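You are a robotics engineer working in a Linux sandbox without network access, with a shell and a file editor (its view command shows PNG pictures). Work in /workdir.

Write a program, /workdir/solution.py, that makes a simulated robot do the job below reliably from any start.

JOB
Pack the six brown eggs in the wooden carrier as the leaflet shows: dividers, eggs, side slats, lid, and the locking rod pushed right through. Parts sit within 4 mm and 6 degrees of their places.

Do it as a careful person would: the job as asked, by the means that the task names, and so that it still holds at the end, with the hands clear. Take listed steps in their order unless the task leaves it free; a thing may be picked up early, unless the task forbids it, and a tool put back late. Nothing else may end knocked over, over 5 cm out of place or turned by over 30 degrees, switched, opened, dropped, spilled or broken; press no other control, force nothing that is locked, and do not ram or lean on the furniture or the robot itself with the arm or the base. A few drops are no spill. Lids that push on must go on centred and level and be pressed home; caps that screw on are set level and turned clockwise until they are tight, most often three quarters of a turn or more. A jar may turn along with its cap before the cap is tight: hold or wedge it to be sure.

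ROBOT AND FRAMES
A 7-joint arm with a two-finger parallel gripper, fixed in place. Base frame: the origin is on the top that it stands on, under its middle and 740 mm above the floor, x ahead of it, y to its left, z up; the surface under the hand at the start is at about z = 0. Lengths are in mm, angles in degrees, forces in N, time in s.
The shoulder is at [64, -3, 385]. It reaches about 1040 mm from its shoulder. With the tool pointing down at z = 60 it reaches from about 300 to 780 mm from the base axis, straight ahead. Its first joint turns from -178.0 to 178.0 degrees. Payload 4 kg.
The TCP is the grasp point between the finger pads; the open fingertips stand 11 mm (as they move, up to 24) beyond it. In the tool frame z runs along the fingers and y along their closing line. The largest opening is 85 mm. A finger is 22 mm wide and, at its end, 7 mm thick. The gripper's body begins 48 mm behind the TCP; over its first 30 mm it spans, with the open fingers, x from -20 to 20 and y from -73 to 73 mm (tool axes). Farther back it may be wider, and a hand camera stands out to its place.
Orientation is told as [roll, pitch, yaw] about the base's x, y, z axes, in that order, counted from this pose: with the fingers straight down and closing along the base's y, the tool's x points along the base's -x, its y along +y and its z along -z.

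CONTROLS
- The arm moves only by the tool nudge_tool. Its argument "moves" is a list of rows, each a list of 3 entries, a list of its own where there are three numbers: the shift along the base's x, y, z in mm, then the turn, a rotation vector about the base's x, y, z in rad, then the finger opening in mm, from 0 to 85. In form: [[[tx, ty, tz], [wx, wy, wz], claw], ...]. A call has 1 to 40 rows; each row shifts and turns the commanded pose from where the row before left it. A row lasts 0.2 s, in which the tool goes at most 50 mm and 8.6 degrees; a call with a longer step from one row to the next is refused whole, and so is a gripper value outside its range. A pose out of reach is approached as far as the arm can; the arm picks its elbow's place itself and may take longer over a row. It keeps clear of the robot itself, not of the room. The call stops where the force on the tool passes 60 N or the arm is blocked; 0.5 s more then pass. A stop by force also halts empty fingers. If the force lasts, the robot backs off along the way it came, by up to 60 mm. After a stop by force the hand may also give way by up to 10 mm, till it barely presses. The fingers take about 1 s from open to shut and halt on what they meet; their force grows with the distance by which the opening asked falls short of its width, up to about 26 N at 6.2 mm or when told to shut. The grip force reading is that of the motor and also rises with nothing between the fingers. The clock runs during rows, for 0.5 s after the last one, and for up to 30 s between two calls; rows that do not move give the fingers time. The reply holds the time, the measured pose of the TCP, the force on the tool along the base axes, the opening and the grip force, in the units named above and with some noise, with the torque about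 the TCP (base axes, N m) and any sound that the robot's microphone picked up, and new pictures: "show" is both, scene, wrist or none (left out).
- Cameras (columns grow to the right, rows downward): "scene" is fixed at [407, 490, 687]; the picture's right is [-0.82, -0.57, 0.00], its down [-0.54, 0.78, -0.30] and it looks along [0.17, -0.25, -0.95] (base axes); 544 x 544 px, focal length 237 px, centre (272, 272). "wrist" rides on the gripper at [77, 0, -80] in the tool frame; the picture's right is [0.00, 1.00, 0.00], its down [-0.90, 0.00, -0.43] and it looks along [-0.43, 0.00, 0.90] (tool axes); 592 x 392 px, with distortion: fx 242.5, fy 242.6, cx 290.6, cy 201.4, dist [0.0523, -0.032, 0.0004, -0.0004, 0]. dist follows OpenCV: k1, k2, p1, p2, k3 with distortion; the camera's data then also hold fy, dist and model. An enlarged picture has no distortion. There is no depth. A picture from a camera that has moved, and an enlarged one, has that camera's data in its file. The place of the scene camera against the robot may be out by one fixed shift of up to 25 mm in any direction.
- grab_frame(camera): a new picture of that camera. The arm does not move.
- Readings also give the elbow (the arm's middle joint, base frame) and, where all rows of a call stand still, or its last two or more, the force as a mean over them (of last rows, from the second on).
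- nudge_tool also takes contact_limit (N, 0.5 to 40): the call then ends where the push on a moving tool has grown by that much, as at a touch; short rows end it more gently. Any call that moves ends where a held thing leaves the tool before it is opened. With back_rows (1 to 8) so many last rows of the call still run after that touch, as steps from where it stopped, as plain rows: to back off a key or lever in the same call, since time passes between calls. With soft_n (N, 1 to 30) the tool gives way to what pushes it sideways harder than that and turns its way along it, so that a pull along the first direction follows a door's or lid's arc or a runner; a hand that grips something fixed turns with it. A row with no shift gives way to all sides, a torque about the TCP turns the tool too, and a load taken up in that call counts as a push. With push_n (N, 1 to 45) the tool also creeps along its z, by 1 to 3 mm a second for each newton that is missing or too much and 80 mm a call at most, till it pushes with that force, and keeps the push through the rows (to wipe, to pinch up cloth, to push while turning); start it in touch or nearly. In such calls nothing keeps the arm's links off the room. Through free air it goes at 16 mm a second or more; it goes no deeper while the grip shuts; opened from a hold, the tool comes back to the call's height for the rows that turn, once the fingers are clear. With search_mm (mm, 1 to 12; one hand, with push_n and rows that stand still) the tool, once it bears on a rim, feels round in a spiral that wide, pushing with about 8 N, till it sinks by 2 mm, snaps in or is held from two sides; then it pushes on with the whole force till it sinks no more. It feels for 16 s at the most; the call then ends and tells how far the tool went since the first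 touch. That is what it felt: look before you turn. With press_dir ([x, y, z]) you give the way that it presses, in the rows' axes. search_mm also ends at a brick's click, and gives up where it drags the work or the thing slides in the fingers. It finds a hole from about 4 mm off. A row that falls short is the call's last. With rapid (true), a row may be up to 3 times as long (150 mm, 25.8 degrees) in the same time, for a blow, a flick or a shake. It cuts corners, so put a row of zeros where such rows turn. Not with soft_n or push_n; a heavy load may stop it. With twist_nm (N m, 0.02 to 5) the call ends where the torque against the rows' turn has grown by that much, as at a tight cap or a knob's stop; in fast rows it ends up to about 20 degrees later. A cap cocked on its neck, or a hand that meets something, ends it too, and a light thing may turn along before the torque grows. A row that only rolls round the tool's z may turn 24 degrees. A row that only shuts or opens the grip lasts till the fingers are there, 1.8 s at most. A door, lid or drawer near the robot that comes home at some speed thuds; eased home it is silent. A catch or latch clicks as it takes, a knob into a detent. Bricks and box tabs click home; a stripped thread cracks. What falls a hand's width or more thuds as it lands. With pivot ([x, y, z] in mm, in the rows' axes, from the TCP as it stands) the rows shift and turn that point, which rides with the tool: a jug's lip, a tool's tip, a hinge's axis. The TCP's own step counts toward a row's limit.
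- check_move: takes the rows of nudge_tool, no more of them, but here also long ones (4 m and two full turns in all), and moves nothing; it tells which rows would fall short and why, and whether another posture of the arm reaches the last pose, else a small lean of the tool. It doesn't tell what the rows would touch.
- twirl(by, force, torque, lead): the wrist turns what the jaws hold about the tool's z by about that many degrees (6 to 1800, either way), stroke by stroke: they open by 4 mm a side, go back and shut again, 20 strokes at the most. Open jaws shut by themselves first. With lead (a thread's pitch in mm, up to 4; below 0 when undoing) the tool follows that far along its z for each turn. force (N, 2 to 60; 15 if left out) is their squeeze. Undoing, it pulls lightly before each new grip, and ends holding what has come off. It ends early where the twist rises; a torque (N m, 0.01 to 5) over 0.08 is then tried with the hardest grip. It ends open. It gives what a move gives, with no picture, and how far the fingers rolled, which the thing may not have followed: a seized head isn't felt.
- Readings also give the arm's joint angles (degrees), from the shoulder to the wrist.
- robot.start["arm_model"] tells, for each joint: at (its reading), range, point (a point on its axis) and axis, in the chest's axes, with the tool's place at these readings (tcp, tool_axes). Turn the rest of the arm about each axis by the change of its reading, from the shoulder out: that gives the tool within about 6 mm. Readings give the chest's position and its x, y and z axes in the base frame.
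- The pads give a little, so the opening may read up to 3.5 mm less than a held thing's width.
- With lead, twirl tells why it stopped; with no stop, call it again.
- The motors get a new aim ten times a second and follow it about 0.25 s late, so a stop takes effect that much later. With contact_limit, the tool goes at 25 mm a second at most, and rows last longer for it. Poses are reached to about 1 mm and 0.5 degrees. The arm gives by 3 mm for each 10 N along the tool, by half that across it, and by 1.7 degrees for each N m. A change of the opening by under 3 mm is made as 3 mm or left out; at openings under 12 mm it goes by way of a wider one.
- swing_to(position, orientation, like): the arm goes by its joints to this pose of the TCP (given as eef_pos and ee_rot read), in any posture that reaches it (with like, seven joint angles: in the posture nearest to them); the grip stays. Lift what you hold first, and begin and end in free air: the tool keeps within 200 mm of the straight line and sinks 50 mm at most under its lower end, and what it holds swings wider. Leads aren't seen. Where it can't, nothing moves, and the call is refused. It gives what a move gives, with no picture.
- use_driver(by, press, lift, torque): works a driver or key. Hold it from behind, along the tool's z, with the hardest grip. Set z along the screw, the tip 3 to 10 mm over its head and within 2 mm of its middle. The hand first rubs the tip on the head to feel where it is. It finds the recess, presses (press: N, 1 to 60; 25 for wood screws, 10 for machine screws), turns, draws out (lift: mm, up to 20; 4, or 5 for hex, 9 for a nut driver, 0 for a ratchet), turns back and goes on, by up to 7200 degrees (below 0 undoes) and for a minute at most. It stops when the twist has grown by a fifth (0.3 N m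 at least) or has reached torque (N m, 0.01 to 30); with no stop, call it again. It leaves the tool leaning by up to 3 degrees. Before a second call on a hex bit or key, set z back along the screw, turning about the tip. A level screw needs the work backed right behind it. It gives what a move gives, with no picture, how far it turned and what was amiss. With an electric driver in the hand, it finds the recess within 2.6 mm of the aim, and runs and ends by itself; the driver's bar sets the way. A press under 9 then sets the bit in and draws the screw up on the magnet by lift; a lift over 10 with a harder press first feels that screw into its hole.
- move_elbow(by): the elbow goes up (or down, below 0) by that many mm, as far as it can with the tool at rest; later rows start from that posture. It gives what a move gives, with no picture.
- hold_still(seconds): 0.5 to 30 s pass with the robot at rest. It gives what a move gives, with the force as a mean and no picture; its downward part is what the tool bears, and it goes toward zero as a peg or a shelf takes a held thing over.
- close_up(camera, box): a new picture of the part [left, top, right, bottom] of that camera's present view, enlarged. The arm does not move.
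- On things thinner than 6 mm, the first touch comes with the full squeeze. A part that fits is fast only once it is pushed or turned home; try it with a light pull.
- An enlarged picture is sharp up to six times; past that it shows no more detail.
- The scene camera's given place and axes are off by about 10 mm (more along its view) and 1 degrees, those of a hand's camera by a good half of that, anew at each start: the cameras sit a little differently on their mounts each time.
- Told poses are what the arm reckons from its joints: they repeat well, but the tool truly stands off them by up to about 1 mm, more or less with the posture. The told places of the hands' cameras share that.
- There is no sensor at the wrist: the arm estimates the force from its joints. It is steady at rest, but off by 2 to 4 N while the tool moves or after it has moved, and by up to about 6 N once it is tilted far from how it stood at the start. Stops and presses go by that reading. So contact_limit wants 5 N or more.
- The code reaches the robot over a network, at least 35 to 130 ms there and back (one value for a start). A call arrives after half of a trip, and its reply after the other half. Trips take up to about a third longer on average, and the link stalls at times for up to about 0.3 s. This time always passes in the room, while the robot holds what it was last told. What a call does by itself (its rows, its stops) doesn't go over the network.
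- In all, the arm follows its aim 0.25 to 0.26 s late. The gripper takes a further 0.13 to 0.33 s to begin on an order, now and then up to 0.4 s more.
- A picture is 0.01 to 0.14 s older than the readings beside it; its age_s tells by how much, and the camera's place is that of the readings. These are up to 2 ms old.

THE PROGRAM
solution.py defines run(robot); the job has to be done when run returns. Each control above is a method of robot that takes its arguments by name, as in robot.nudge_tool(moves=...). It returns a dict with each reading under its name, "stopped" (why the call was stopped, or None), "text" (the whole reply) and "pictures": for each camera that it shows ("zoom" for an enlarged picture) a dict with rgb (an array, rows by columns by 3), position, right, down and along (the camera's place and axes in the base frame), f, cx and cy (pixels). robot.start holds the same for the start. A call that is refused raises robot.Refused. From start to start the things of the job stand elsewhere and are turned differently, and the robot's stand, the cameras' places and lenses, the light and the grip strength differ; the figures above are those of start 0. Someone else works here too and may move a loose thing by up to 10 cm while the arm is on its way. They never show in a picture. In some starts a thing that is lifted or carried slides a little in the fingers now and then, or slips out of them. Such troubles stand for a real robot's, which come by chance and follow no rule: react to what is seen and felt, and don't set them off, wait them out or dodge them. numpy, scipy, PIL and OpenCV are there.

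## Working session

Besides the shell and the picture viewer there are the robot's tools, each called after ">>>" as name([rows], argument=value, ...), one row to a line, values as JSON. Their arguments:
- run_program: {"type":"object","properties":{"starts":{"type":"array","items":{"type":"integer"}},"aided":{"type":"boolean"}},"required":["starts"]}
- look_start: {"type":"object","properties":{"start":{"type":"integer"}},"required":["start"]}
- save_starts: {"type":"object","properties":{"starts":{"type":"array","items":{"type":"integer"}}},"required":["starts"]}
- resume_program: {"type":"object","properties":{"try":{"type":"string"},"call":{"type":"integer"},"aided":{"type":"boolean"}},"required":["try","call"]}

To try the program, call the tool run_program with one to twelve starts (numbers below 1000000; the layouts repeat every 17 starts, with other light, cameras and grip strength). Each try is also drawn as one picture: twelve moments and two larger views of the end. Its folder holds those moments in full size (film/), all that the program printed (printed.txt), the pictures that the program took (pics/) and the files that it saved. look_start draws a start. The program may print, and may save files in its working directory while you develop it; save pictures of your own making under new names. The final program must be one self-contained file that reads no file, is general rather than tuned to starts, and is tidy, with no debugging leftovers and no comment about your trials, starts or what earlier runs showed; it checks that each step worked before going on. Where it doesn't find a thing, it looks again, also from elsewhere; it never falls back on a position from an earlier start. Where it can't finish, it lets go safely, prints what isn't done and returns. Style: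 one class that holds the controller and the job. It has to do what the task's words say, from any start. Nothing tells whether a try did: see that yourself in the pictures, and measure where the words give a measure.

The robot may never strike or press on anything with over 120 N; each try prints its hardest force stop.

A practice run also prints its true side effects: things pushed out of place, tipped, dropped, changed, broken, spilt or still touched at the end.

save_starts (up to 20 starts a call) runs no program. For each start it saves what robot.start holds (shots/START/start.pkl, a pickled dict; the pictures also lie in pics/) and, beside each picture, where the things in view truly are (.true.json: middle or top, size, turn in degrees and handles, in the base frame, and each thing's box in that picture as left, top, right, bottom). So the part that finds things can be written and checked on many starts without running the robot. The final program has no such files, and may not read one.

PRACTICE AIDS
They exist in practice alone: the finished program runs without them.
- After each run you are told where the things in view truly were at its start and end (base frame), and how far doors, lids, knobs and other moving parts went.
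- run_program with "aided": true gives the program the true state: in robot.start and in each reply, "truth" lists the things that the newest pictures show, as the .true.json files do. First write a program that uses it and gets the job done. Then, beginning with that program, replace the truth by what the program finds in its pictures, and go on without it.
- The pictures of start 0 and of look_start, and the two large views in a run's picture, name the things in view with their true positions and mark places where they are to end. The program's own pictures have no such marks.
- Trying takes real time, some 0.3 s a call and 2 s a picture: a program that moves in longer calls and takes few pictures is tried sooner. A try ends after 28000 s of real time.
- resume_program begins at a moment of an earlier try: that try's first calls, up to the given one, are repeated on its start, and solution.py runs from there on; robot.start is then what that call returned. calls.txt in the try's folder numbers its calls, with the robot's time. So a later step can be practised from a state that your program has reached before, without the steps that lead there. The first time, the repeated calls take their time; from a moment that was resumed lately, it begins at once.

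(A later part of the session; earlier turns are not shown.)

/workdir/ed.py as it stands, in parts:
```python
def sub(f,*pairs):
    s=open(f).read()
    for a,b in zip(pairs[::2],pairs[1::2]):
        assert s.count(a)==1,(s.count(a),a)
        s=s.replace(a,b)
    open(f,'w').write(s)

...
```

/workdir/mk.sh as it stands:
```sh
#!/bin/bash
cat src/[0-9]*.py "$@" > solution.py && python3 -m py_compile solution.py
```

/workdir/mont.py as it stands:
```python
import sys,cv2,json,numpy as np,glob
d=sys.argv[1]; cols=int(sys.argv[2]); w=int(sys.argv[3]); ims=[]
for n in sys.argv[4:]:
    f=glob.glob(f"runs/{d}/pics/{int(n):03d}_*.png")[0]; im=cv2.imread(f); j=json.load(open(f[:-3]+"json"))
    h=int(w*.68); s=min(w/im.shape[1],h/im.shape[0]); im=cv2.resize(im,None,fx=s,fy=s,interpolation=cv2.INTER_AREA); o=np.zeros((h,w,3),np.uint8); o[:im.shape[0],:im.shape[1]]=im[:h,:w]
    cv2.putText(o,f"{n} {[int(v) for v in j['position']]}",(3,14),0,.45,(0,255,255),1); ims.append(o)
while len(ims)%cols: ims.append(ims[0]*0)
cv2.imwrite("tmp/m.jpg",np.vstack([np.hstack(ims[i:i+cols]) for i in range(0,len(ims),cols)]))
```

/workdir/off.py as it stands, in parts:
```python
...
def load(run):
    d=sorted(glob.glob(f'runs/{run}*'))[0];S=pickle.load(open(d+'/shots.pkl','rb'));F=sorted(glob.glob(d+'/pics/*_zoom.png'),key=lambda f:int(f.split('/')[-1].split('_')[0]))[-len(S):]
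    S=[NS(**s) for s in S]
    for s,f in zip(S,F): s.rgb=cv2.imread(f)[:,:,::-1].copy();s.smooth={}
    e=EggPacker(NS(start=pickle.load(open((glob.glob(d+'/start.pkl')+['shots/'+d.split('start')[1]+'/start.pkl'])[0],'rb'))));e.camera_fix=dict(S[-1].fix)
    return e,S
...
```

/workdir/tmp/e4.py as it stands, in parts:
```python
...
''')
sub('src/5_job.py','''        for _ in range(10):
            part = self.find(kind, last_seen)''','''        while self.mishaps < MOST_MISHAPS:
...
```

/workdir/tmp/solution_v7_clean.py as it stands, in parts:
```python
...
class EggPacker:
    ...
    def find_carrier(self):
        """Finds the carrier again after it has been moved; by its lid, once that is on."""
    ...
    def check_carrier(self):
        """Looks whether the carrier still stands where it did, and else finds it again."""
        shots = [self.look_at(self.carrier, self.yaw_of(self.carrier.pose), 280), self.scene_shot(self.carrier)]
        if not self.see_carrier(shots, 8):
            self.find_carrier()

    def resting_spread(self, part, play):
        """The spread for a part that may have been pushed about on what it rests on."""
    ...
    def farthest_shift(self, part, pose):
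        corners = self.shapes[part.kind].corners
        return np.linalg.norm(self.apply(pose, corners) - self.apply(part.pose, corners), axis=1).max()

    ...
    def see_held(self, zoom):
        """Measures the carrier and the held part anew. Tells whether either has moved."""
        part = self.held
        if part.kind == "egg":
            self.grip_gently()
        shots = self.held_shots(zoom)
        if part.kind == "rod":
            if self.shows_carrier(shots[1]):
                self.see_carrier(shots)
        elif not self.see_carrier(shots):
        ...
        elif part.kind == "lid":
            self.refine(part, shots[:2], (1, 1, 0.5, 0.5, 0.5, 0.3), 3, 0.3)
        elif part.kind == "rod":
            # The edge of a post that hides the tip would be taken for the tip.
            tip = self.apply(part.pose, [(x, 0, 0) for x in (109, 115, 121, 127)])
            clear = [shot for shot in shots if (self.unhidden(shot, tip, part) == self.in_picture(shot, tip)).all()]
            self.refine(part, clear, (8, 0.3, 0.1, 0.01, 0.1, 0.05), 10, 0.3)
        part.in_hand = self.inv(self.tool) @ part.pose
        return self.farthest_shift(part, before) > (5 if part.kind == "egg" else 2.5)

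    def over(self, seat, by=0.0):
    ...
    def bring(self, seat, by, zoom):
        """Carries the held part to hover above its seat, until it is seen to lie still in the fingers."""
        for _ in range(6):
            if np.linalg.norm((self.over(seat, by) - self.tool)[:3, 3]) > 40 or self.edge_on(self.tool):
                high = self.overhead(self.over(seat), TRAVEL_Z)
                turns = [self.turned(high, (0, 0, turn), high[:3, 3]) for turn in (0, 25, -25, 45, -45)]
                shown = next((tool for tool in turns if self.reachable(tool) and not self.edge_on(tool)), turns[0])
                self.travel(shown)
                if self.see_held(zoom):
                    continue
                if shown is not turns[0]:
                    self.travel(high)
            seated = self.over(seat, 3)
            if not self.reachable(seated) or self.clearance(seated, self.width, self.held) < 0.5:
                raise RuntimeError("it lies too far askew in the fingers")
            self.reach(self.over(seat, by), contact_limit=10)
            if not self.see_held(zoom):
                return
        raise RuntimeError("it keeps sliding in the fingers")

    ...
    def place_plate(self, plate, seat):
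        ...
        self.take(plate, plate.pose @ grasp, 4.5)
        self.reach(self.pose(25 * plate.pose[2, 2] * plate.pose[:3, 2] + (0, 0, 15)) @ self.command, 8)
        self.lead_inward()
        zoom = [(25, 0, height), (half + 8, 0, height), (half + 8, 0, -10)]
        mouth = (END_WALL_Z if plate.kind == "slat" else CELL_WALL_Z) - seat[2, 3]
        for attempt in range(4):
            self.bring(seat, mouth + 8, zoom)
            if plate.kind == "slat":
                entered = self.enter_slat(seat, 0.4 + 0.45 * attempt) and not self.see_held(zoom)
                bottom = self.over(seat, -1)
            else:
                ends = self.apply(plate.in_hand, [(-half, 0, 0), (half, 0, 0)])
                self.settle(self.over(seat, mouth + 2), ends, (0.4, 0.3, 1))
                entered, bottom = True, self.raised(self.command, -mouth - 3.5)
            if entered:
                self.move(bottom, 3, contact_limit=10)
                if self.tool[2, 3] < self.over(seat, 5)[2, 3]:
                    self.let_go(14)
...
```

>>> run_program(starts=[212,213,214,215,216])

```text
start 212: the program ran to its end; ended at 3596 s after 2078 calls; force stops 0; side effects: none; picture: runs/068_start212/film.png
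truly, at the start (base frame, mm): egg carrier middle [470.0, 81.0, 64.0], turned 24.0 degrees; long divider middle [319.0, -140.0, 24.0], turned 29.0 degrees; short divider middle [358.0, -210.0, 24.0], turned 29.0 degrees; side slat middle [299.0, -106.0, 26.0], turned 29.0 degrees; short divider middle [338.0, -175.0, 24.0], turned 29.0 degrees; side slat middle [279.0, -71.0, 26.0], turned 29.0 degrees; brown egg middle [642.0, 147.0, 37.0], turned 49.0 degrees; brown egg middle [691.0, 203.0, 37.0], turned 49.0 degrees; brown egg middle [741.0, 259.0, 37.0], turned 49.0 degrees; brown egg middle [698.0, 97.0, 37.0], turned 49.0 degrees; brown egg middle [748.0, 153.0, 37.0], turned 49.0 degrees; brown egg middle [797.0, 210.0, 37.0], turned 49.0 degrees; carrier lid middle [626.0, 390.0, 15.0], turned 21.0 degrees; locking rod middle [227.0, 25.0, 28.0], turned -43.0 degrees; carrier leaflet middle [238.0, 292.0, 133.0], turned 49.0 degrees; egg board middle [719.0, 178.0, 7.0], turned 49.0 degrees
truly, at the end (base frame, mm): egg carrier middle [469.0, 80.0, 64.0], turned 24.0 degrees; side slat middle [445.0, 134.0, 56.0], turned 24.0 degrees; carrier lid middle [470.0, 79.0, 87.0], turned 24.0 degrees; locking rod middle [238.0, 39.0, 32.0], turned 17.0 degrees; rod rest middle [226.0, 25.0, 15.0], turned 49.0 degrees; slotted board middle [319.0, -141.0, 9.0], turned 29.0 degrees; carrier leaflet middle [238.0, 292.0, 133.0], turned 49.0 degrees; egg board middle [719.0, 178.0, 7.0], turned 49.0 degrees
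Trouble with the locking rod: it keeps sliding in the fingers.
Trouble with the locking rod: it keeps sliding in the fingers.
Trouble with the locking rod: it keeps sliding in the fingers.
Trouble with the locking rod: it keeps sliding in the fingers.
Trouble with the locking rod: it keeps sliding in the fingers.
Trouble with the locking rod: it keeps sliding in the fingers.
Trouble with the locking rod: it keeps sliding in the fingers.
Trouble with the locking rod: it keeps sliding in the fingers.
Trouble with the locking rod: it keeps sliding in the fingers.
Trouble with the locking rod: it keeps sliding in the fingers.
Trouble with the locking rod: it keeps sliding in the fingers.
Trouble with the locking rod: it keeps sliding in the fingers.
Trouble with the locking rod: it keeps sliding in the fingers.
Trouble with the locking rod: it keeps sliding in the fingers.
Trouble with the locking rod: it keeps sliding in the fingers.
Trouble with the locking rod: it keeps sliding in the fingers.
Trouble with the locking rod: it keeps sliding in the fingers.
Trouble with the locking rod: it keeps sliding in the fingers.
Stopped: the locking rod could not be put in its place. Not done: locking rod.

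start 213: the program ran to its end; ended at 1224 s after 716 calls; force stops 0; side effects: none; picture: runs/068_start213/film.png
truly, at the start (base frame, mm): egg carrier middle [450.0, 64.0, 64.0], turned 34.0 degrees; long divider middle [363.0, -175.0, 24.0], turned 48.0 degrees; short divider middle [423.0, -228.0, 24.0], turned 48.0 degrees; side slat middle [334.0, -148.0, 26.0], turned 48.0 degrees; short divider middle [393.0, -201.0, 24.0], turned 48.0 degrees; side slat middle [304.0, -122.0, 26.0], turned 48.0 degrees; brown egg middle [658.0, 158.0, 37.0], turned 51.0 degrees; brown egg middle [705.0, 217.0, 37.0], turned 51.0 degrees; brown egg middle [752.0, 275.0, 37.0], turned 51.0 degrees; brown egg middle [716.0, 111.0, 37.0], turned 51.0 degrees; brown egg middle [763.0, 170.0, 37.0], turned 51.0 degrees; brown egg middle [810.0, 228.0, 37.0], turned 51.0 degrees; carrier lid middle [655.0, 364.0, 15.0], turned 39.0 degrees; locking rod middle [226.0, -111.0, 28.0], turned -41.0 degrees; carrier leaflet middle [338.0, 353.0, 133.0], turned 38.0 degrees; slotted board middle [363.0, -175.0, 9.0], turned 48.0 degrees
truly, at the end (base frame, mm): egg carrier middle [449.0, 65.0, 64.0], turned 33.0 degrees; side slat middle [483.0, 14.0, 56.0], turned 33.0 degrees; carrier lid middle [449.0, 65.0, 87.0], turned 33.0 degrees; locking rod middle [446.0, 62.0, 109.0], turned -57.0 degrees; carrier leaflet middle [338.0, 353.0, 133.0], turned 38.0 degrees; slotted board middle [364.0, -176.0, 9.0], turned 48.0 degrees; rod rest middle [225.0, -111.0, 15.0], turned 49.0 degrees; egg board middle [734.0, 193.0, 7.0], turned 51.0 degrees
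The carrier is packed and locked.

start 214: the program ran to its end; ended at 1525 s after 917 calls; force stops 0; side effects: none; picture: runs/068_start214/film.png
truly, at the start (base frame, mm): egg carrier middle [488.0, 32.0, 64.0], turned 47.0 degrees; long divider middle [332.0, -226.0, 24.0], turned 44.0 degrees; short divider middle [388.0, -283.0, 24.0], turned 44.0 degrees; side slat middle [304.0, -197.0, 26.0], turned 44.0 degrees; short divider middle [360.0, -254.0, 24.0], turned 44.0 degrees; side slat middle [276.0, -169.0, 26.0], turned 44.0 degrees; brown egg middle [692.0, 107.0, 37.0], turned 45.0 degrees; brown egg middle [745.0, 160.0, 37.0], turned 45.0 degrees; brown egg middle [798.0, 213.0, 37.0], turned 45.0 degrees; brown egg middle [745.0, 54.0, 37.0], turned 45.0 degrees; brown egg middle [798.0, 106.0, 37.0], turned 45.0 degrees; brown egg middle [851.0, 159.0, 37.0], turned 45.0 degrees; carrier lid middle [685.0, 340.0, 15.0], turned 53.0 degrees; locking rod middle [227.0, -60.0, 28.0], turned -21.0 degrees; slotted board middle [332.0, -226.0, 9.0], turned 44.0 degrees; rod rest middle [226.0, -61.0, 15.0], turned 69.0 degrees
truly, at the end (base frame, mm): egg carrier middle [488.0, 32.0, 64.0], turned 47.0 degrees; side slat middle [444.0, 73.0, 56.0], turned 47.0 degrees; carrier lid middle [488.0, 32.0, 87.0], turned 47.0 degrees; locking rod middle [485.0, 29.0, 109.0], turned 137.0 degrees; carrier leaflet middle [386.0, 352.0, 133.0], turned 50.0 degrees; rod rest middle [226.0, -61.0, 15.0], turned 69.0 degrees; slotted board middle [332.0, -226.0, 9.0], turned 44.0 degrees; egg board middle [771.0, 133.0, 7.0], turned 45.0 degrees
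Trouble with the egg: the arm did not get to [564. -41. 135.] (stopped in row 7: the held thing left the tool; the commanded pose is now the measured one).
The carrier is packed and locked.

start 215: the program ran to its end; ended at 1579 s after 952 calls; force stops 0; side effects: none; picture: runs/068_start215/film.png
truly, at the start (base frame, mm): egg carrier middle [495.0, 8.0, 64.0], turned 24.0 degrees; long divider middle [337.0, -190.0, 24.0], turned 56.0 degrees; short divider middle [403.0, -235.0, 24.0], turned 56.0 degrees; side slat middle [304.0, -168.0, 26.0], turned 56.0 degrees; short divider middle [370.0, -213.0, 24.0], turned 56.0 degrees; side slat middle [271.0, -145.0, 26.0], turned 56.0 degrees; brown egg middle [690.0, 117.0, 37.0], turned 57.0 degrees; brown egg middle [730.0, 180.0, 37.0], turned 57.0 degrees; brown egg middle [771.0, 243.0, 37.0], turned 57.0 degrees; brown egg middle [753.0, 76.0, 37.0], turned 57.0 degrees; brown egg middle [793.0, 139.0, 37.0], turned 57.0 degrees; brown egg middle [834.0, 202.0, 37.0], turned 57.0 degrees; carrier lid middle [621.0, 311.0, 15.0], turned 46.0 degrees; locking rod middle [186.0, -72.0, 28.0], turned -52.0 degrees; slotted board middle [337.0, -190.0, 9.0], turned 56.0 degrees; egg board middle [762.0, 159.0, 7.0], turned 57.0 degrees
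truly, at the end (base frame, mm): egg carrier middle [495.0, 7.0, 64.0], turned 24.0 degrees; side slat middle [471.0, 63.0, 56.0], turned 23.0 degrees; carrier lid middle [495.0, 7.0, 87.0], turned 24.0 degrees; locking rod middle [491.0, 5.0, 109.0], turned 114.0 degrees; carrier leaflet middle [276.0, 265.0, 133.0], turned 43.0 degrees; slotted board middle [337.0, -190.0, 9.0], turned 56.0 degrees; egg board middle [762.0, 159.0, 7.0], turned 57.0 degrees; rod rest middle [185.0, -73.0, 15.0], turned 38.0 degrees
Trouble with the egg: the arm did not get to [537. -88. 135.] (stopped in row 9: the held thing left the tool; the commanded pose is now the measured one).
Trouble with the lid: the arm was stopped on its way (stopped in row 4: the held thing left the tool; the commanded pose is now the measured one).
The carrier is packed and locked.

start 216: the program ran to its end; ended at 1317 s after 800 calls; force stops 0; side effects: none; picture: runs/068_start216/film.png
truly, at the start (base frame, mm): egg carrier middle [468.0, 121.0, 64.0], turned 47.0 degrees; long divider middle [340.0, -176.0, 24.0], turned 59.0 degrees; short divider middle [409.0, -217.0, 24.0], turned 59.0 degrees; side slat middle [305.0, -156.0, 26.0], turned 59.0 degrees; short divider middle [374.0, -196.0, 24.0], turned 59.0 degrees; side slat middle [271.0, -135.0, 26.0], turned 59.0 degrees; brown egg middle [636.0, 167.0, 37.0], turned 45.0 degrees; brown egg middle [689.0, 220.0, 37.0], turned 45.0 degrees; brown egg middle [743.0, 273.0, 37.0], turned 45.0 degrees; brown egg middle [689.0, 114.0, 37.0], turned 45.0 degrees; brown egg middle [742.0, 167.0, 37.0], turned 45.0 degrees; brown egg middle [796.0, 219.0, 37.0], turned 45.0 degrees; carrier lid middle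 [633.0, 361.0, 15.0], turned 38.0 degrees; locking rod middle [257.0, -40.0, 28.0], turned -45.0 degrees; egg board middle [715.0, 193.0, 7.0], turned 45.0 degrees; slotted board middle [340.0, -176.0, 9.0], turned 59.0 degrees
truly, at the end (base frame, mm): egg carrier middle [469.0, 120.0, 64.0], turned 47.0 degrees; side slat middle [425.0, 162.0, 56.0], turned -133.0 degrees; carrier lid middle [470.0, 120.0, 87.0], turned 47.0 degrees; locking rod middle [466.0, 117.0, 109.0], turned 137.0 degrees; carrier leaflet middle [268.0, 300.0, 133.0], turned 41.0 degrees; rod rest middle [256.0, -41.0, 15.0], turned 45.0 degrees; egg board middle [715.0, 193.0, 7.0], turned 45.0 degrees; slotted board middle [340.0, -176.0, 9.0], turned 59.0 degrees
The carrier is packed and locked.
```

```bash
cd /workdir; python3 - <<'E'
import glob,json,re
d="runs/068_start212"
L=[l.split() for l in open(d+"/calls.txt")]
fs=sorted(glob.glob(d+"/pics/*_zoom.json"),key=lambda f:int(f.split('/')[-1].split('_')[0]))
print(len(L),len(fs),fs[-1])
import cv2
def red(im):
    b,g,r=[im[...,i].astype(int) for i in range(3)]
    return ((r>2*g+10)&(r>2*b+10)&(r>90)).mean()
ids=[int(f.split('/')[-1].split('_')[0]) for f in fs]
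for f,n in zip(fs,ids):
    if 640<n<830:
        j=json.load(open(f)); print(n,[int(v) for v in j['position']],int(j['f']),end=" | ")
E
sed -n 640,760p runs/068_start212/calls.txt | awk '{printf "%s:%s ",$1,substr($4,1,2)}'
```

```text
2078 778 runs/068_start212/pics/2148_zoom.json
641 [535, 175, 168] 415 | 642 [535, 175, 168] 259 | 643 [232, 480, 692] 1406 | 653 [453, 72, 314] 345 | 654 [232, 480, 692] 1276 | 662 [371, -63, 260] 468 | 664 [372, -63, 180] 352 | 673 [569, 59, 275] 417 | 674 [569, 59, 275] 339 | 675 [232, 480, 692] 1392 | 677 [570, 59, 198] 419 | 678 [570, 59, 198] 264 | 679 [232, 480, 692] 1482 | 687 [574, 61, 178] 417 | 688 [574, 61, 178] 265 | 689 [232, 480, 692] 1498 | 699 [452, 71, 314] 347 | 700 [232, 480, 692] 1276 | 709 [572, 353, 423] 526 | 713 [750, 342, 408] 517 | 715 [625, 523, 408] 514 | 720 [653, 317, 246] 527 | 722 [652, 318, 166] 342 | 731 [499, 8, 274] 221 | 732 [499, 8, 274] 388 | 733 [232, 480, 692] 1178 | 735 [500, 8, 250] 221 | 736 [500, 8, 250] 328 | 737 [232, 480, 692] 1198 | 751 [460, 95, 314] 451 | 752 [232, 480, 692] 1288 | 758 [380, 43, 392] 527 | 760 [422, -61, 387] 549 | 763 [392, 157, 387] 546 | 770 [308, 39, 242] 321 | 772 [309, 39, 163] 255 | 785 [448, 72, 344] 396 | 786 [232, 480, 692] 1288 | 789 [339, -7, 271] 410 | 790 [232, 480, 692] 1406 | 791 [232, 480, 692] 1076 | 793 [341, -6, 202] 407 | 794 [232, 480, 692] 1406 | 795 [232, 480, 692] 1158 | 797 [344, -4, 202] 393 | 798 [232, 480, 692] 1421 | 799 [232, 480, 692] 1168 | 801 [341, -7, 202] 409 | 802 [232, 480, 692] 1421 | 803 [232, 480, 692] 1158 | 805 [344, -5, 202] 395 | 806 [232, 480, 692] 1421 | 807 [232, 480, 692] 1168 | 810 [341, -7, 202] 409 | 811 [232, 480, 692] 1421 | 812 [232, 480, 692] 1158 | 814 [343, -5, 202] 396 | 815 [232, 480, 692] 1421 | 816 [232, 480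, 692] 1168 | 827 [449, 71, 344] 397 | 828 [232, 480, 692] 1288 | 640:nu 641:nu 642:nu 643:nu 644:sw 645:sw 646:sw 647:sw 648:sw 649:cl 650:cl 651:nu 652:sw 653:sw 654:sw 655:sw 656:sw 657:sw 658:cl 659:sw 660:sw 661:sw 662:cl 663:sw 664:cl 665:nu 666:sw 667:sw 668:nu 669:cl 670:nu 671:cl 672:nu 673:nu 674:nu 675:nu 676:nu 677:sw 678:sw 679:sw 680:cl 681:cl 682:cl 683:nu 684:cl 685:cl 686:cl 687:nu 688:nu 689:nu 690:nu 691:nu 692:nu 693:nu 694:nu 695:nu 696:nu 697:sw 698:sw 699:cl 700:cl 701:nu 702:sw 703:sw 704:sw 705:cl 706:sw 707:cl 708:sw 709:sw 710:cl 711:nu 712:sw 713:sw 714:sw 715:sw 716:nu 717:cl 718:nu 719:cl 720:nu 721:nu 722:nu 723:nu 724:nu 725:nu 726:nu 727:nu 728:nu 729:nu 730:sw 731:sw 732:cl 733:cl 734:sw 735:sw 736:cl 737:cl 738:cl 739:nu 740:cl 741:cl 742:cl 743:nu 744:cl 745:cl 746:cl 747:nu 748:cl 749:cl 750:cl 751:nu 752:cl 753:cl 754:cl 755:nu 756:cl 757:cl 758:cl 759:nu 760:cl 
```

View /workdir/runs/068_start212/film.png

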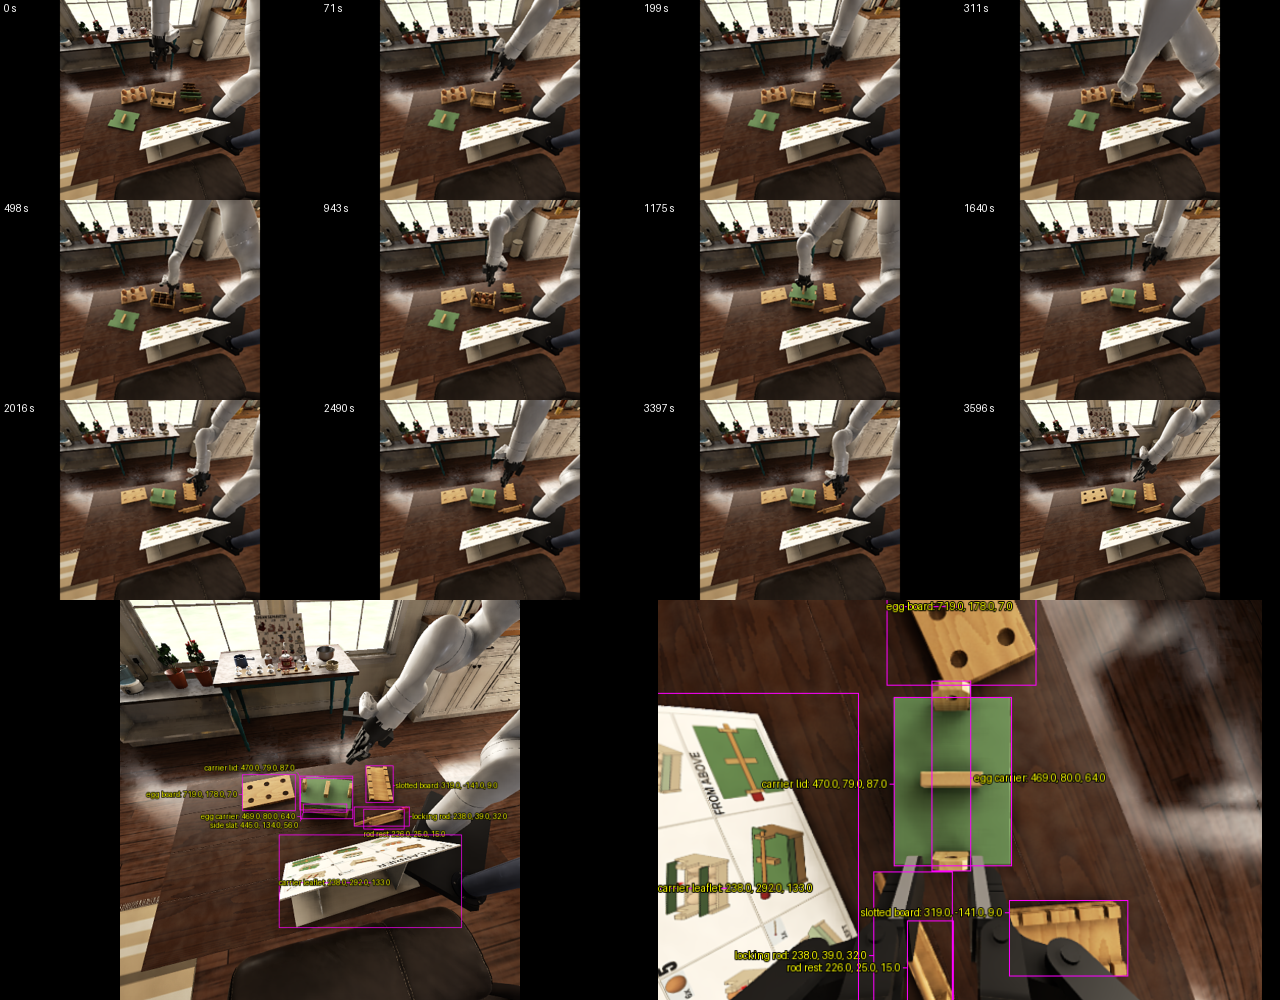

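```bash
cd /workdir && python3 mont.py 068_start212 3 520 770 772 789 793 794 795 797 798 799 801 805 807
```

```text
(no output)
```

View /workdir/tmp/m.jpg

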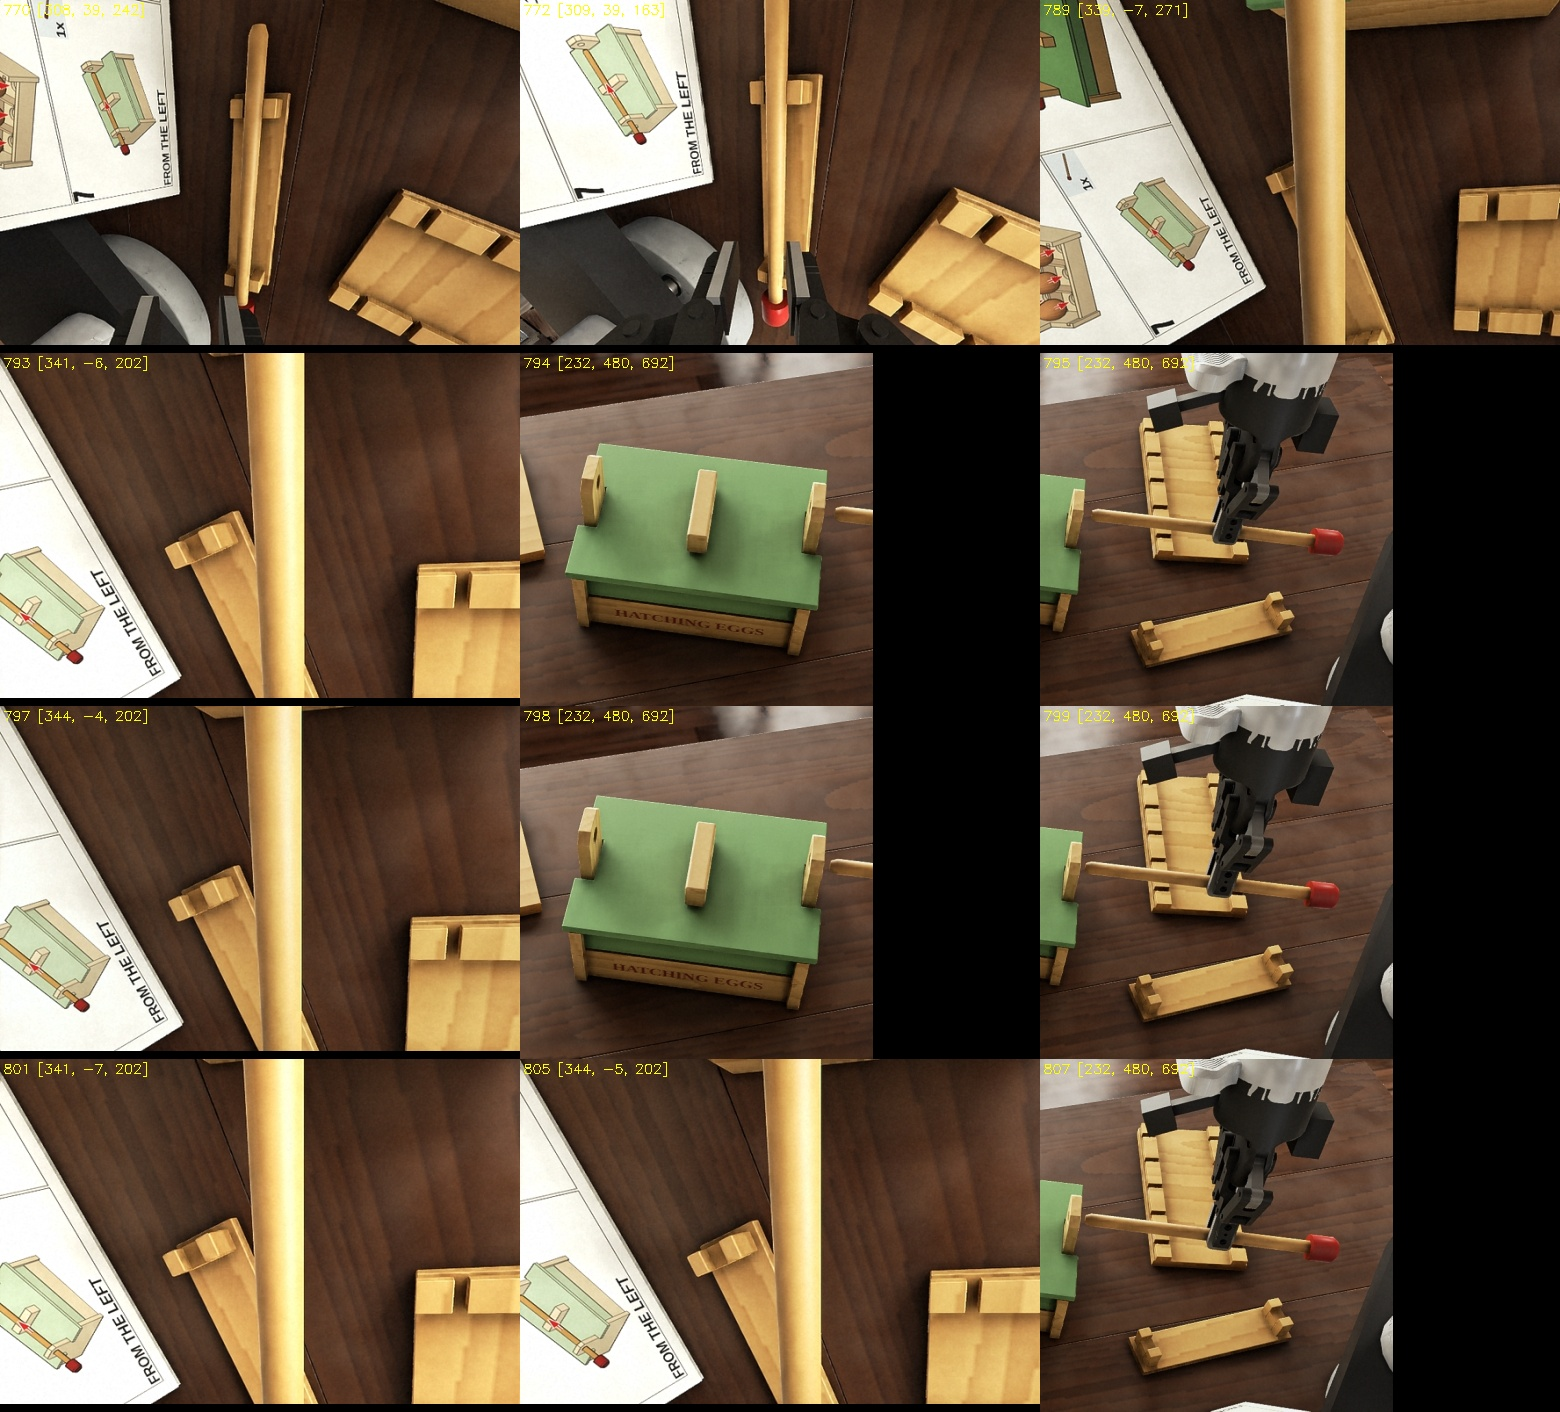

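```bash
cd /workdir && sed -n 44,175p src/3_vision.py
```

```text
    def unhidden(self, shot, points, without=None):
        """Which points lie in the picture with neither the hand nor another known thing before them."""
        seen = self.in_picture(shot, points)
        hand = self.hand_boxes(shot.opening)
        solids = [(shot.tool, hand[hand[:, 0, 1] < 60] if shot.camera == "wrist" else hand, 1.5)]
        solids += [(thing.pose, self.shapes[thing.kind].boxes, -0.3) for thing in self.things if thing is not without]
        eye = self.camera_of(shot)[:3, 3]
        for pose, boxes, margin in solids:
            back = self.inv(pose)
            seen[seen] = ~self.behind(boxes, self.apply(back, points[seen]), self.apply(back, eye), margin)
        return seen

    def visible_edges(self, thing, pose, shot):
        edges = self.outline(thing.kind, (self.inv(pose) @ self.camera_of(shot))[:3, 3])
        return edges[self.unhidden(shot, self.apply(pose, edges[:, :3]), thing)]

    @staticmethod
    def greenness(colours):
        return 400 * (colours[..., 1:2] - colours[..., :1]) / (colours[..., 1:2] + colours[..., :1] + 40)

    def green_tones(self, colours):
        """What tells a green part from its ground: mainly its hue, and its brightness where the light bleaches that."""
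        return np.concatenate([self.greenness(colours), 70 * np.log(colours[..., 1:2].clip(0) + 40)], axis=-1)

    def scan_edges(self, kind, edges, pose, shot, span):
        """Measures the contrast across each edge, for span mm to both sides of where it should be.

        The slopes tell how the edges move in the picture with the pose and with the thing's thickness.
        """
        points = edges[:, :3]
        pixels, depth = self.project(shot, self.apply(pose, points))
        along = self.project(shot, self.apply(pose, points + 0.1 * edges[:, 3:]))[0] - pixels
        length = np.linalg.norm(along, axis=1) + 1e-9
        along /= length[:, None]
        normal = along[:, ::-1] * (1, -1)
        scale = shot.f / depth
        step = np.maximum(span * scale, 3.0) / 12
        blur = max(0.7, round(float(np.median(step)) * 1.4) / 2)
        if blur not in shot.smooth:
            shot.smooth[blur] = cv2.GaussianBlur(shot.rgb.astype(np.float32), (0, 0), blur)
        across = (step[:, None] * np.arange(-13, 14))[:, :, None] * normal[:, None]
        colours = 0
        for aside in (-1.3 * blur, 0, 1.3 * blur):
            grid = ((pixels + aside * along)[:, None] + across).astype(np.float32)
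            colours += cv2.remap(shot.smooth[blur], grid, None, cv2.INTER_CUBIC, borderMode=cv2.BORDER_REPLICATE) / 3
        if kind in GREEN:
            tones = self.green_tones(colours)
            gain = maximum_filter1d(self.colour_map(kind, colours[:, 1:-1]), 2 * int(3 * blur / np.median(step)) + 3)
        else:
            tones, gain = colours, 160 / (colours[:, 1:-1].max(2) + 40)
        contrast = gain * np.linalg.norm(tones[:, 2:] - tones[:, :-2], axis=2)
        contrast *= ((length > 0.03 * scale) * np.hypot(blur, 1) / step)[:, None]
        moved = [self.apply(self.twist(0.01 * unit), points) for unit in np.eye(6)]
        moved.append(points + np.sign(points) * (0, 0.01, 0))
        slopes = [((self.project(shot, self.apply(pose, each))[0] - pixels) * normal).sum(1) / 0.01 for each in moved]
        return SimpleNamespace(points=points, pixels=pixels, normal=normal, scale=scale, step=step,
                               contrast=contrast, light=colours.sum(2), slopes=np.column_stack(slopes))

    @staticmethod
    def nearest_edges(scan):
        """For each scan line its likeliest edge: offset in pixels, weight, and how far the light falls there.

        Blur makes the bright side of an edge look larger, in proportion to that fall.
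        """
        contrast = scan.contrast
        inner = contrast[:, 1:-1]
        peaks = (inner >= contrast[:, 2:]) & (inner > contrast[:, :-2])
        score = peaks * inner * np.exp(-0.5 * (np.arange(-11, 12) / 7) ** 2)
        best, row = score.argmax(1) + 1, np.arange(len(contrast))
        before, peak, after = contrast[row, best - 1], contrast[row, best], contrast[row, best + 1]
        between = 0.5 * (before - after) / np.minimum(before - 2 * peak + after, -1e-6)
        aside = np.ceil(2 / scan.step).astype(int)
        near, far = (scan.light[row, np.clip(best + 1 + side * aside, 0, 26)] for side in (-1, 1))
        offset = (best - 12 + np.clip(between, -0.5, 0.5)) * scan.step
        return offset, np.clip(peak / 45, 0, 1) * peaks.any(1), (near - far) / (near + far + 5)

    @staticmethod
    def joined(scans):
        return SimpleNamespace(**{key: np.concatenate([vars(scan)[key] for scan in scans]) for key in vars(scans[0])})

    @staticmethod
    def best_trial(scan, spread, span):
        """Of many small changes of pose, the one that lays the edges on the most contrast."""
        sway = np.abs(scan.slopes[:, :6] / scan.scale[:, None])
        limit = np.minimum(spread, 0.8 * span / (np.percentile(sway, 97, axis=0) + 1e-6))
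        rows = np.arange(0, len(scan.step), len(scan.step) // 700 + 1)
        worth = scan.contrast / (scan.contrast + 40)

        def best(trials):
            columns = np.rint(trials * limit @ (scan.slopes / scan.step[:, None])[rows, :6].T).astype(int)
            return trials[(worth[rows, np.clip(columns + 12, 0, 24)].sum(1) - (trials ** 2).sum(1)).argmax()]

        cloud = np.random.default_rng(0).uniform(-1, 1, (2000, 6))
        cloud[0] = 0
        trial = best(cloud)
        for size in (0.5, 0.25):
            trial = best(np.clip(trial + size * cloud[:500], -1, 1))
            for unit in np.eye(6):
                trial = best(np.clip(trial + np.linspace(-2, 2, 81)[:, None] * unit, -1, 1))
        return trial

    def fit(self, thing, shots, spread, span):
        """Fits a thing's edges to the pictures, starting from its present pose.

        spread tells how far it may be off along and about its own axes, and span how far (mm) an
        edge may be from its place. Gives the pose and the share of the edges that were found.
        """
        pose, spread = thing.pose, np.array(spread, float)
        stages = [(span * 0.55 ** k, True) for k in range(8) if span * 0.55 ** k > 1.6]
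        support = 0.0
        for stage, (reach, coarse) in enumerate(stages + [(1.6, False), (1.0, False), (0.7, False)]):
            if stage <= len(stages):
                edges = [(self.visible_edges(thing, pose, shot), shot) for shot in shots]
            scans = [self.scan_edges(thing.kind, rows, pose, shot, reach) for rows, shot in edges if len(rows) > 5]
            if not scans:
                return thing.pose, 0.0
            scan = self.joined(scans)
            if coarse:
                pose = pose @ self.twist(self.best_trial(scan, spread * 0.6 ** stage, reach))
                continue
            offset, weight, fall = self.nearest_edges(scan)
            offset -= self.bloom * fall
            noise = np.hypot(0.35, 0.2 * reach * scan.scale)
            # The thickness and each picture's place are left a little free, so that they do not bend the pose.
            slopes = np.hstack([scan.slopes, block_diag(*[each.normal * each.scale[:, None] for each in scans])])
            freedom = np.array([*spread, 0.2, *np.repeat([0.05] + [0.3] * (len(scans) - 1), 2)])
            gone, change = np.zeros((2, len(freedom)))
            gone[:6] = self.difference(thing.pose, pose)
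            for slack in (3, 2, 1.5, 1, 1):
                miss = (offset - slopes @ change) / noise
                trust = (0.15 * weight ** 2 / noise ** 2 / (1 + (miss / slack) ** 2))[:, None] * slopes
                change = np.linalg.solve(trust.T @ slopes + np.diag(freedom ** -2),
```

```bash
cd /workdir && python3 - <<'E'
from ed import sub
sub('src/5_job.py',
 '''        """Measures the carrier and the held part anew. Tells whether either has moved."""''',
 '''        """Measures the carrier and the held part anew. Gives the part's shift; infinite if the carrier had gone."""''',
 '''            self.find_carrier()
            return True
''','''            self.find_carrier()
            return np.inf
''',
 '''        return self.farthest_shift(part, before) > (5 if part.kind == "egg" else 2.5)
''','''        return self.farthest_shift(part, before)
''',
 '''        """Carries the held part to hover above its seat, until it is seen to lie still in the fingers."""
        for _ in range(6):
''','''        """Carries the held part to hover above its seat, until it is seen to lie still in the fingers.

        Two looks may disagree about a part that has not moved, so the shift that is allowed grows with each round.
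        """
        for slack in (2.5, 2.5, 3.5, 5, 6.5, 8):
''',
 '''                if self.see_held(zoom):
                    continue
''','''                if self.see_held(zoom) > slack:
                    continue
''',
 '''            if not self.see_held(zoom):
                return
''','''            if self.see_held(zoom) < slack:
                return
''',
 '''and not self.see_held(zoom)
''','''and self.see_held(zoom) < 2.5
''')
E
grep -n "see_held" src/*.py tail.py; awk 'length>120' src/*.py; ./mk.sh tail.py var.py
```

```text
src/5_job.py:166:    def see_held(self, zoom):
src/5_job.py:217:                if self.see_held(zoom) > slack:
src/5_job.py:225:            if self.see_held(zoom) < slack:
src/5_job.py:374:                entered = self.enter_slat(seat, 0.4 + 0.45 * attempt) and self.see_held(zoom) < 2.5
src/5_job.py:492:        self.see_held(self.shapes["egg"].corners)
src/5_job.py:579:        self.see_held(self.shapes["egg"].corners)
src/5_job.py:732:            self.see_held([(along + 20, 0, 0), (135, 0, 20), (135, 0, -20)])
```

>>> run_program(starts=[212], aided=true)

```text
start 212: the program ran to its end; ended at 1303 s after 745 calls; force stops 0; side effects: none; picture: runs/069_start212/film.png
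truly, at the start (base frame, mm): egg carrier middle [470.0, 81.0, 64.0], turned 24.0 degrees; long divider middle [319.0, -140.0, 24.0], turned 29.0 degrees; short divider middle [358.0, -210.0, 24.0], turned 29.0 degrees; side slat middle [299.0, -106.0, 26.0], turned 29.0 degrees; short divider middle [338.0, -175.0, 24.0], turned 29.0 degrees; side slat middle [279.0, -71.0, 26.0], turned 29.0 degrees; brown egg middle [642.0, 147.0, 37.0], turned 49.0 degrees; brown egg middle [691.0, 203.0, 37.0], turned 49.0 degrees; brown egg middle [741.0, 259.0, 37.0], turned 49.0 degrees; brown egg middle [698.0, 97.0, 37.0], turned 49.0 degrees; brown egg middle [748.0, 153.0, 37.0], turned 49.0 degrees; brown egg middle [797.0, 210.0, 37.0], turned 49.0 degrees; carrier lid middle [626.0, 390.0, 15.0], turned 21.0 degrees; locking rod middle [227.0, 25.0, 28.0], turned -43.0 degrees; carrier leaflet middle [238.0, 292.0, 133.0], turned 49.0 degrees; egg board middle [719.0, 178.0, 7.0], turned 49.0 degrees
truly, at the end (base frame, mm): egg carrier middle [470.0, 80.0, 64.0], turned 24.0 degrees; side slat middle [446.0, 135.0, 56.0], turned 24.0 degrees; carrier lid middle [470.0, 80.0, 87.0], turned 24.0 degrees; locking rod middle [466.0, 79.0, 109.0], turned 114.0 degrees; carrier leaflet middle [238.0, 292.0, 133.0], turned 49.0 degrees; rod rest middle [226.0, 25.0, 15.0], turned 47.0 degrees; egg board middle [719.0, 178.0, 7.0], turned 49.0 degrees; slotted board middle [319.0, -140.0, 9.0], turned 29.0 degrees
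```

```bash
cd /workdir && ./mk.sh; python3 ev.py 069 700; f=runs/069_start212/printed.txt; n=$(grep -n "RESULT lid" $f | cut -d: -f1); tail -n +$n $f | grep -E "fit |TRUTH|Trouble|RESULT" | cut -c1-260 | head -70
```

```text
069_start212/printed.txt +long119 +short153 +short196 +egg263 +egg306 +egg348 +egg396 +egg446 +egg490 +slat561 +slat604 +lid650 +rod744 DONE
RESULT lid [ 0.02 -0.41  0.59 -0.01 -0.01  0.21] call 650
  fit rod [221] approach sup 0.95 ev 0.00 d[-0.25 -0.02 -0.14  0.14 -0.18 -0.  ] -> [226.49  25.24  28.23  47.51  -0.22  24.  ] 
  fit rod [222] approach sup 0.86 ev 0.64 d[ 0.74  0.03  0.79 -0.1   0.15 -0.  ] -> [227.2   25.59  28.97  47.48  -0.04  24.  ] 
  fit carrier [223, 224] see_carrier sup 0.85 ev 0.00 d[-0.06 -0.12  0.01  0.06 -0.   -0.01] -> [470.01  80.54   0.01  24.11  -0.    -0.01] 
  fit carrier [225, 226, 227] see_carrier sup 0.84 ev 0.00 d[ 0.01 -0.15  0.03 -0.03 -0.   -0.01] -> [470.08  80.4    0.03  24.07  -0.    -0.01] 
  fit rod [225, 226, 227] see_held sup 0.87 ev 0.00 d[ 0.18  0.15 -0.1   0.08  0.04 -0.  ] -> [268.85  -9.18 180.86  24.34   0.03  15.97] hand [ 10.25   0.15 -14.53   0.08   0.09   0.  ]
  fit rod [225, 226, 227] see_held sup 0.88 ev 0.00 d[ 0.36  0.2  -0.07  0.01  0.07 -0.  ] -> [269.    -9.07 180.9   24.29   0.08  15.97] hand [ 10.43   0.2  -14.5    0.01   0.12   0.  ]
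  fit rod [225, 226, 227] see_held sup 0.88 ev 0.00 d[ 0.35  0.2  -0.01  0.02  0.04  0.  ] -> [269.    -9.09 180.96  24.28   0.04  15.97] hand [ 10.43   0.2  -14.44   0.02   0.09   0.  ]
  fit carrier [228, 229, 230] see_carrier sup 0.83 ev 0.00 d[-0.09 -0.19 -0.07 -0.01  0.   -0.01] -> [470.08  80.2   -0.07  24.06   0.    -0.01] 
  fit rod [228, 229, 230] see_held sup 0.90 ev 0.00 d[-0.13  0.11 -0.31  0.09 -0.06 -0.  ] -> [268.74  -9.37 110.46  24.33  -0.01  15.95] hand [ 10.3    0.11 -14.74   0.09   0.03   0.  ]
  fit rod [228, 229, 230] see_held sup 0.89 ev 0.00 d[-0.14  0.17 -0.39  0.02 -0.04 -0.  ] -> [268.7   -9.3  110.4   24.28   0.03  15.95] hand [ 10.28   0.17 -14.82   0.02   0.05   0.  ]
  fit rod [228] see_held sup 1.00 ev 0.00 d[ 2.59  0.13 -0.    0.01 -0.   -0.  ] -> [271.25  -8.31 110.76  24.28   0.06  15.95] hand [ 13.02   0.13 -14.44   0.01   0.08   0.  ]
  fit carrier [231, 232, 233] see_carrier sup 0.84 ev 0.00 d[ 0.01  0.01 -0.04  0.    0.   -0.01] -> [470.08  80.21  -0.04  24.06   0.    -0.01] 
  fit rod [231, 232, 233] see_held sup 0.70 ev 0.00 d[-0.61  0.16 -0.31  0.07 -0.03 -0.  ] -> [268.85  -9.85 110.37  24.33   0.02  15.95] hand [ 12.41   0.16 -14.76   0.07   0.05   0.  ]
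  fit rod [231, 232, 233] see_held sup 0.89 ev 0.00 d[-2.9   0.2  -0.45  0.01 -0.03 -0.  ] -> [266.73 -10.73 110.25  24.27   0.04  15.95] hand [ 10.12   0.2  -14.89   0.01   0.06   0.  ]
  fit rod [231] see_held sup 1.00 ev 0.00 d[ 0.01 -0.02 -0.    0.01 -0.   -0.  ] -> [266.75 -10.74 110.24  24.28   0.03  15.95] hand [ 10.13   0.18 -14.89   0.03   0.05   0.  ]
  fit carrier [234, 235, 236] see_carrier sup 0.84 ev 0.00 d[ 0.   -0.   -0.07 -0.    0.   -0.01] -> [470.08  80.21  -0.07  24.06   0.    -0.01] 
  fit rod [234, 235, 236] see_held sup 0.89 ev 0.00 d[-0.06  0.08 -0.03  0.12 -0.05 -0.  ] -> [268.83  -9.55 109.98  24.36  -0.04  15.95] hand [ 10.07   0.08 -14.92   0.12   0.     0.  ]
  fit rod [234, 235, 236] see_held sup 0.89 ev 0.00 d[-0.07  0.18  0.02  0.02  0.01  0.  ] -> [268.79  -9.47 110.06  24.28   0.04  15.95] hand [ 10.07   0.18 -14.87   0.02   0.06   0.  ]
  fit rod [234] see_held sup 0.96 ev 0.00 d[ 3.82  0.16  0.    0.02 -0.01 -0.  ] -> [272.34  -7.89 110.04  24.27   0.03  15.95] hand [ 13.96   0.16 -14.89   0.02   0.05   0.  ]
  fit carrier [237, 238, 239] see_carrier sup 0.83 ev 0.00 d[-0.    0.   -0.06  0.    0.   -0.01] -> [470.08  80.21  -0.06  24.06   0.    -0.01] 
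  fit rod [237, 238, 239] see_held sup 0.65 ev 0.00 d[-0.01  0.04  0.18  0.13 -0.06 -0.  ] -> [268.79  -9.95 109.87  24.37  -0.06  15.95] hand [ 13.94   0.04 -14.71   0.13  -0.01  -0.  ]
  fit rod [237, 238, 239] see_held sup 0.90 ev 0.00 d[-3.78  0.15  0.32  0.01  0.   -0.  ] -> [265.34 -11.43 110.04  24.27   0.03  15.95] hand [ 10.18   0.15 -14.57   0.01   0.05  -0.  ]
  fit rod [237, 238, 239] see_held sup 0.89 ev 0.00 d[-0.02  0.02  0.    0.01  0.    0.  ] -> [265.31 -11.42 110.04  24.28   0.03  15.95] hand [ 10.16   0.17 -14.57   0.02   0.05   0.  ]
   TRUTH carrier lid [470, 80, 87] 24.0 0
   TRUTH locking rod [289, -1, 109] 114.0 90
  fit carrier [241, 242] see_carrier sup 0.84 ev 0.00 d[ 0.04 -0.09 -0.06  0.02  0.   -0.01] -> [470.15  80.15  -0.06  24.08   0.    -0.01] 
  fit rod [240, 241, 242] feed_rod sup 0.79 ev 0.00 d[-0.58  0.01 -0.26  0.21 -0.07  0.  ] -> [289.03  -1.02 109.86  24.44  -0.09  15.96] hand [  9.58   0.01 -14.83   0.21  -0.02   0.  ]
   TRUTH locking rod [309, 9, 109] 120.0 90
  fit carrier [244, 245] see_carrier sup 0.86 ev 0.00 d[ 0.01  0.   -0.07  0.    0.   -0.01] -> [470.16  80.15  -0.07  24.09   0.    -0.01] 
  fit rod [243, 244, 245] feed_rod sup 0.91 ev 0.00 d[-0.45 -0.   -0.36  0.22 -0.32 -0.  ] -> [309.55   8.96 109.67  24.39  -0.34  15.96] hand [  9.71  -0.   -14.93   0.22  -0.26  -0.  ]
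   TRUTH locking rod [378, 39, 108] -167.0 98
  fit carrier [246, 247, 248] see_carrier sup 0.71 ev 0.00 d[-0.07  0.45  0.01 -0.08  0.02 -0.01] -> [469.91  80.54   0.01  24.     0.02  -0.01] 
  fit rod [246, 247, 248] see_rod sup 0.92 ev 0.93 d[ 0.24 -0.47 -0.56 -0.24 -0.42  0.  ] -> [377.6   38.92 108.4   23.76  -8.42   0.04] 
  fit rod [246, 247, 248] see_rod sup 0.70 ev 0.75 d[ 2.42 -0.44 -2.18 -0.16 -5.96  0.01] -> [379.41  39.75 108.37  23.84  -5.96   0.01] 
   TRUTH locking rod [437, 66, 110] 116.0 90
  fit carrier [249, 250, 251] see_carrier sup 0.80 ev 0.00 d[-0.15 -0.27 -0.08  0.12 -0.   -0.02] -> [469.89  80.22  -0.08  24.13  -0.    -0.02] 
  fit rod [249, 250, 251] see_held sup 0.91 ev 0.00 d[-0.02 -0.02  0.34  0.09 -0.02 -0.  ] -> [436.87  66.02 110.79  24.14  -0.05   0.01] hand [-36.73  -0.02 -19.7    0.09   0.01   0.  ]
  fit rod [249, 250, 251] see_held sup 0.90 ev 0.00 d[-0.02  0.08  0.63  0.01  0.07  0.  ] -> [436.83  66.11 111.07  24.06   0.04   0.01] hand [-36.73   0.08 -19.42   0.01   0.1    0.  ]
  fit rod [] see_held sup 0.00 ev 0.00 d[ 0. -0.  0. -0.  0.  0.] -> [436.88  66.04 110.45  24.05  -0.03   0.01] hand [-36.71  -0.   -20.04   0.     0.03   0.  ]
   TRUTH locking rod [466, 79, 109] 114.0 90
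  fit carrier [252, 253, 254] see_carrier sup 0.82 ev 0.00 d[ 0.14 -0.03  0.07 -0.1   0.01 -0.01] -> [470.02  80.26   0.07  24.02   0.01  -0.01] 
  fit rod [252, 253, 254] see_rod sup 0.63 ev 0.65 d[ 1.97  0.48 -1.01 -0.17  1.79 -0.  ] -> [466.33  79.13 121.64  23.85  -6.21   0.02] 
  fit rod [252, 253, 254] see_rod sup 0.94 ev 0.91 d[ 1.2   0.88 -1.46 -0.03  0.1  -0.  ] -> [466.1   79.47 109.09  23.99   0.1   -0.  ] 
RESULT rod [ 0.1   0.88 -1.46 -0.03  0.1  -0.  ] call 744
```

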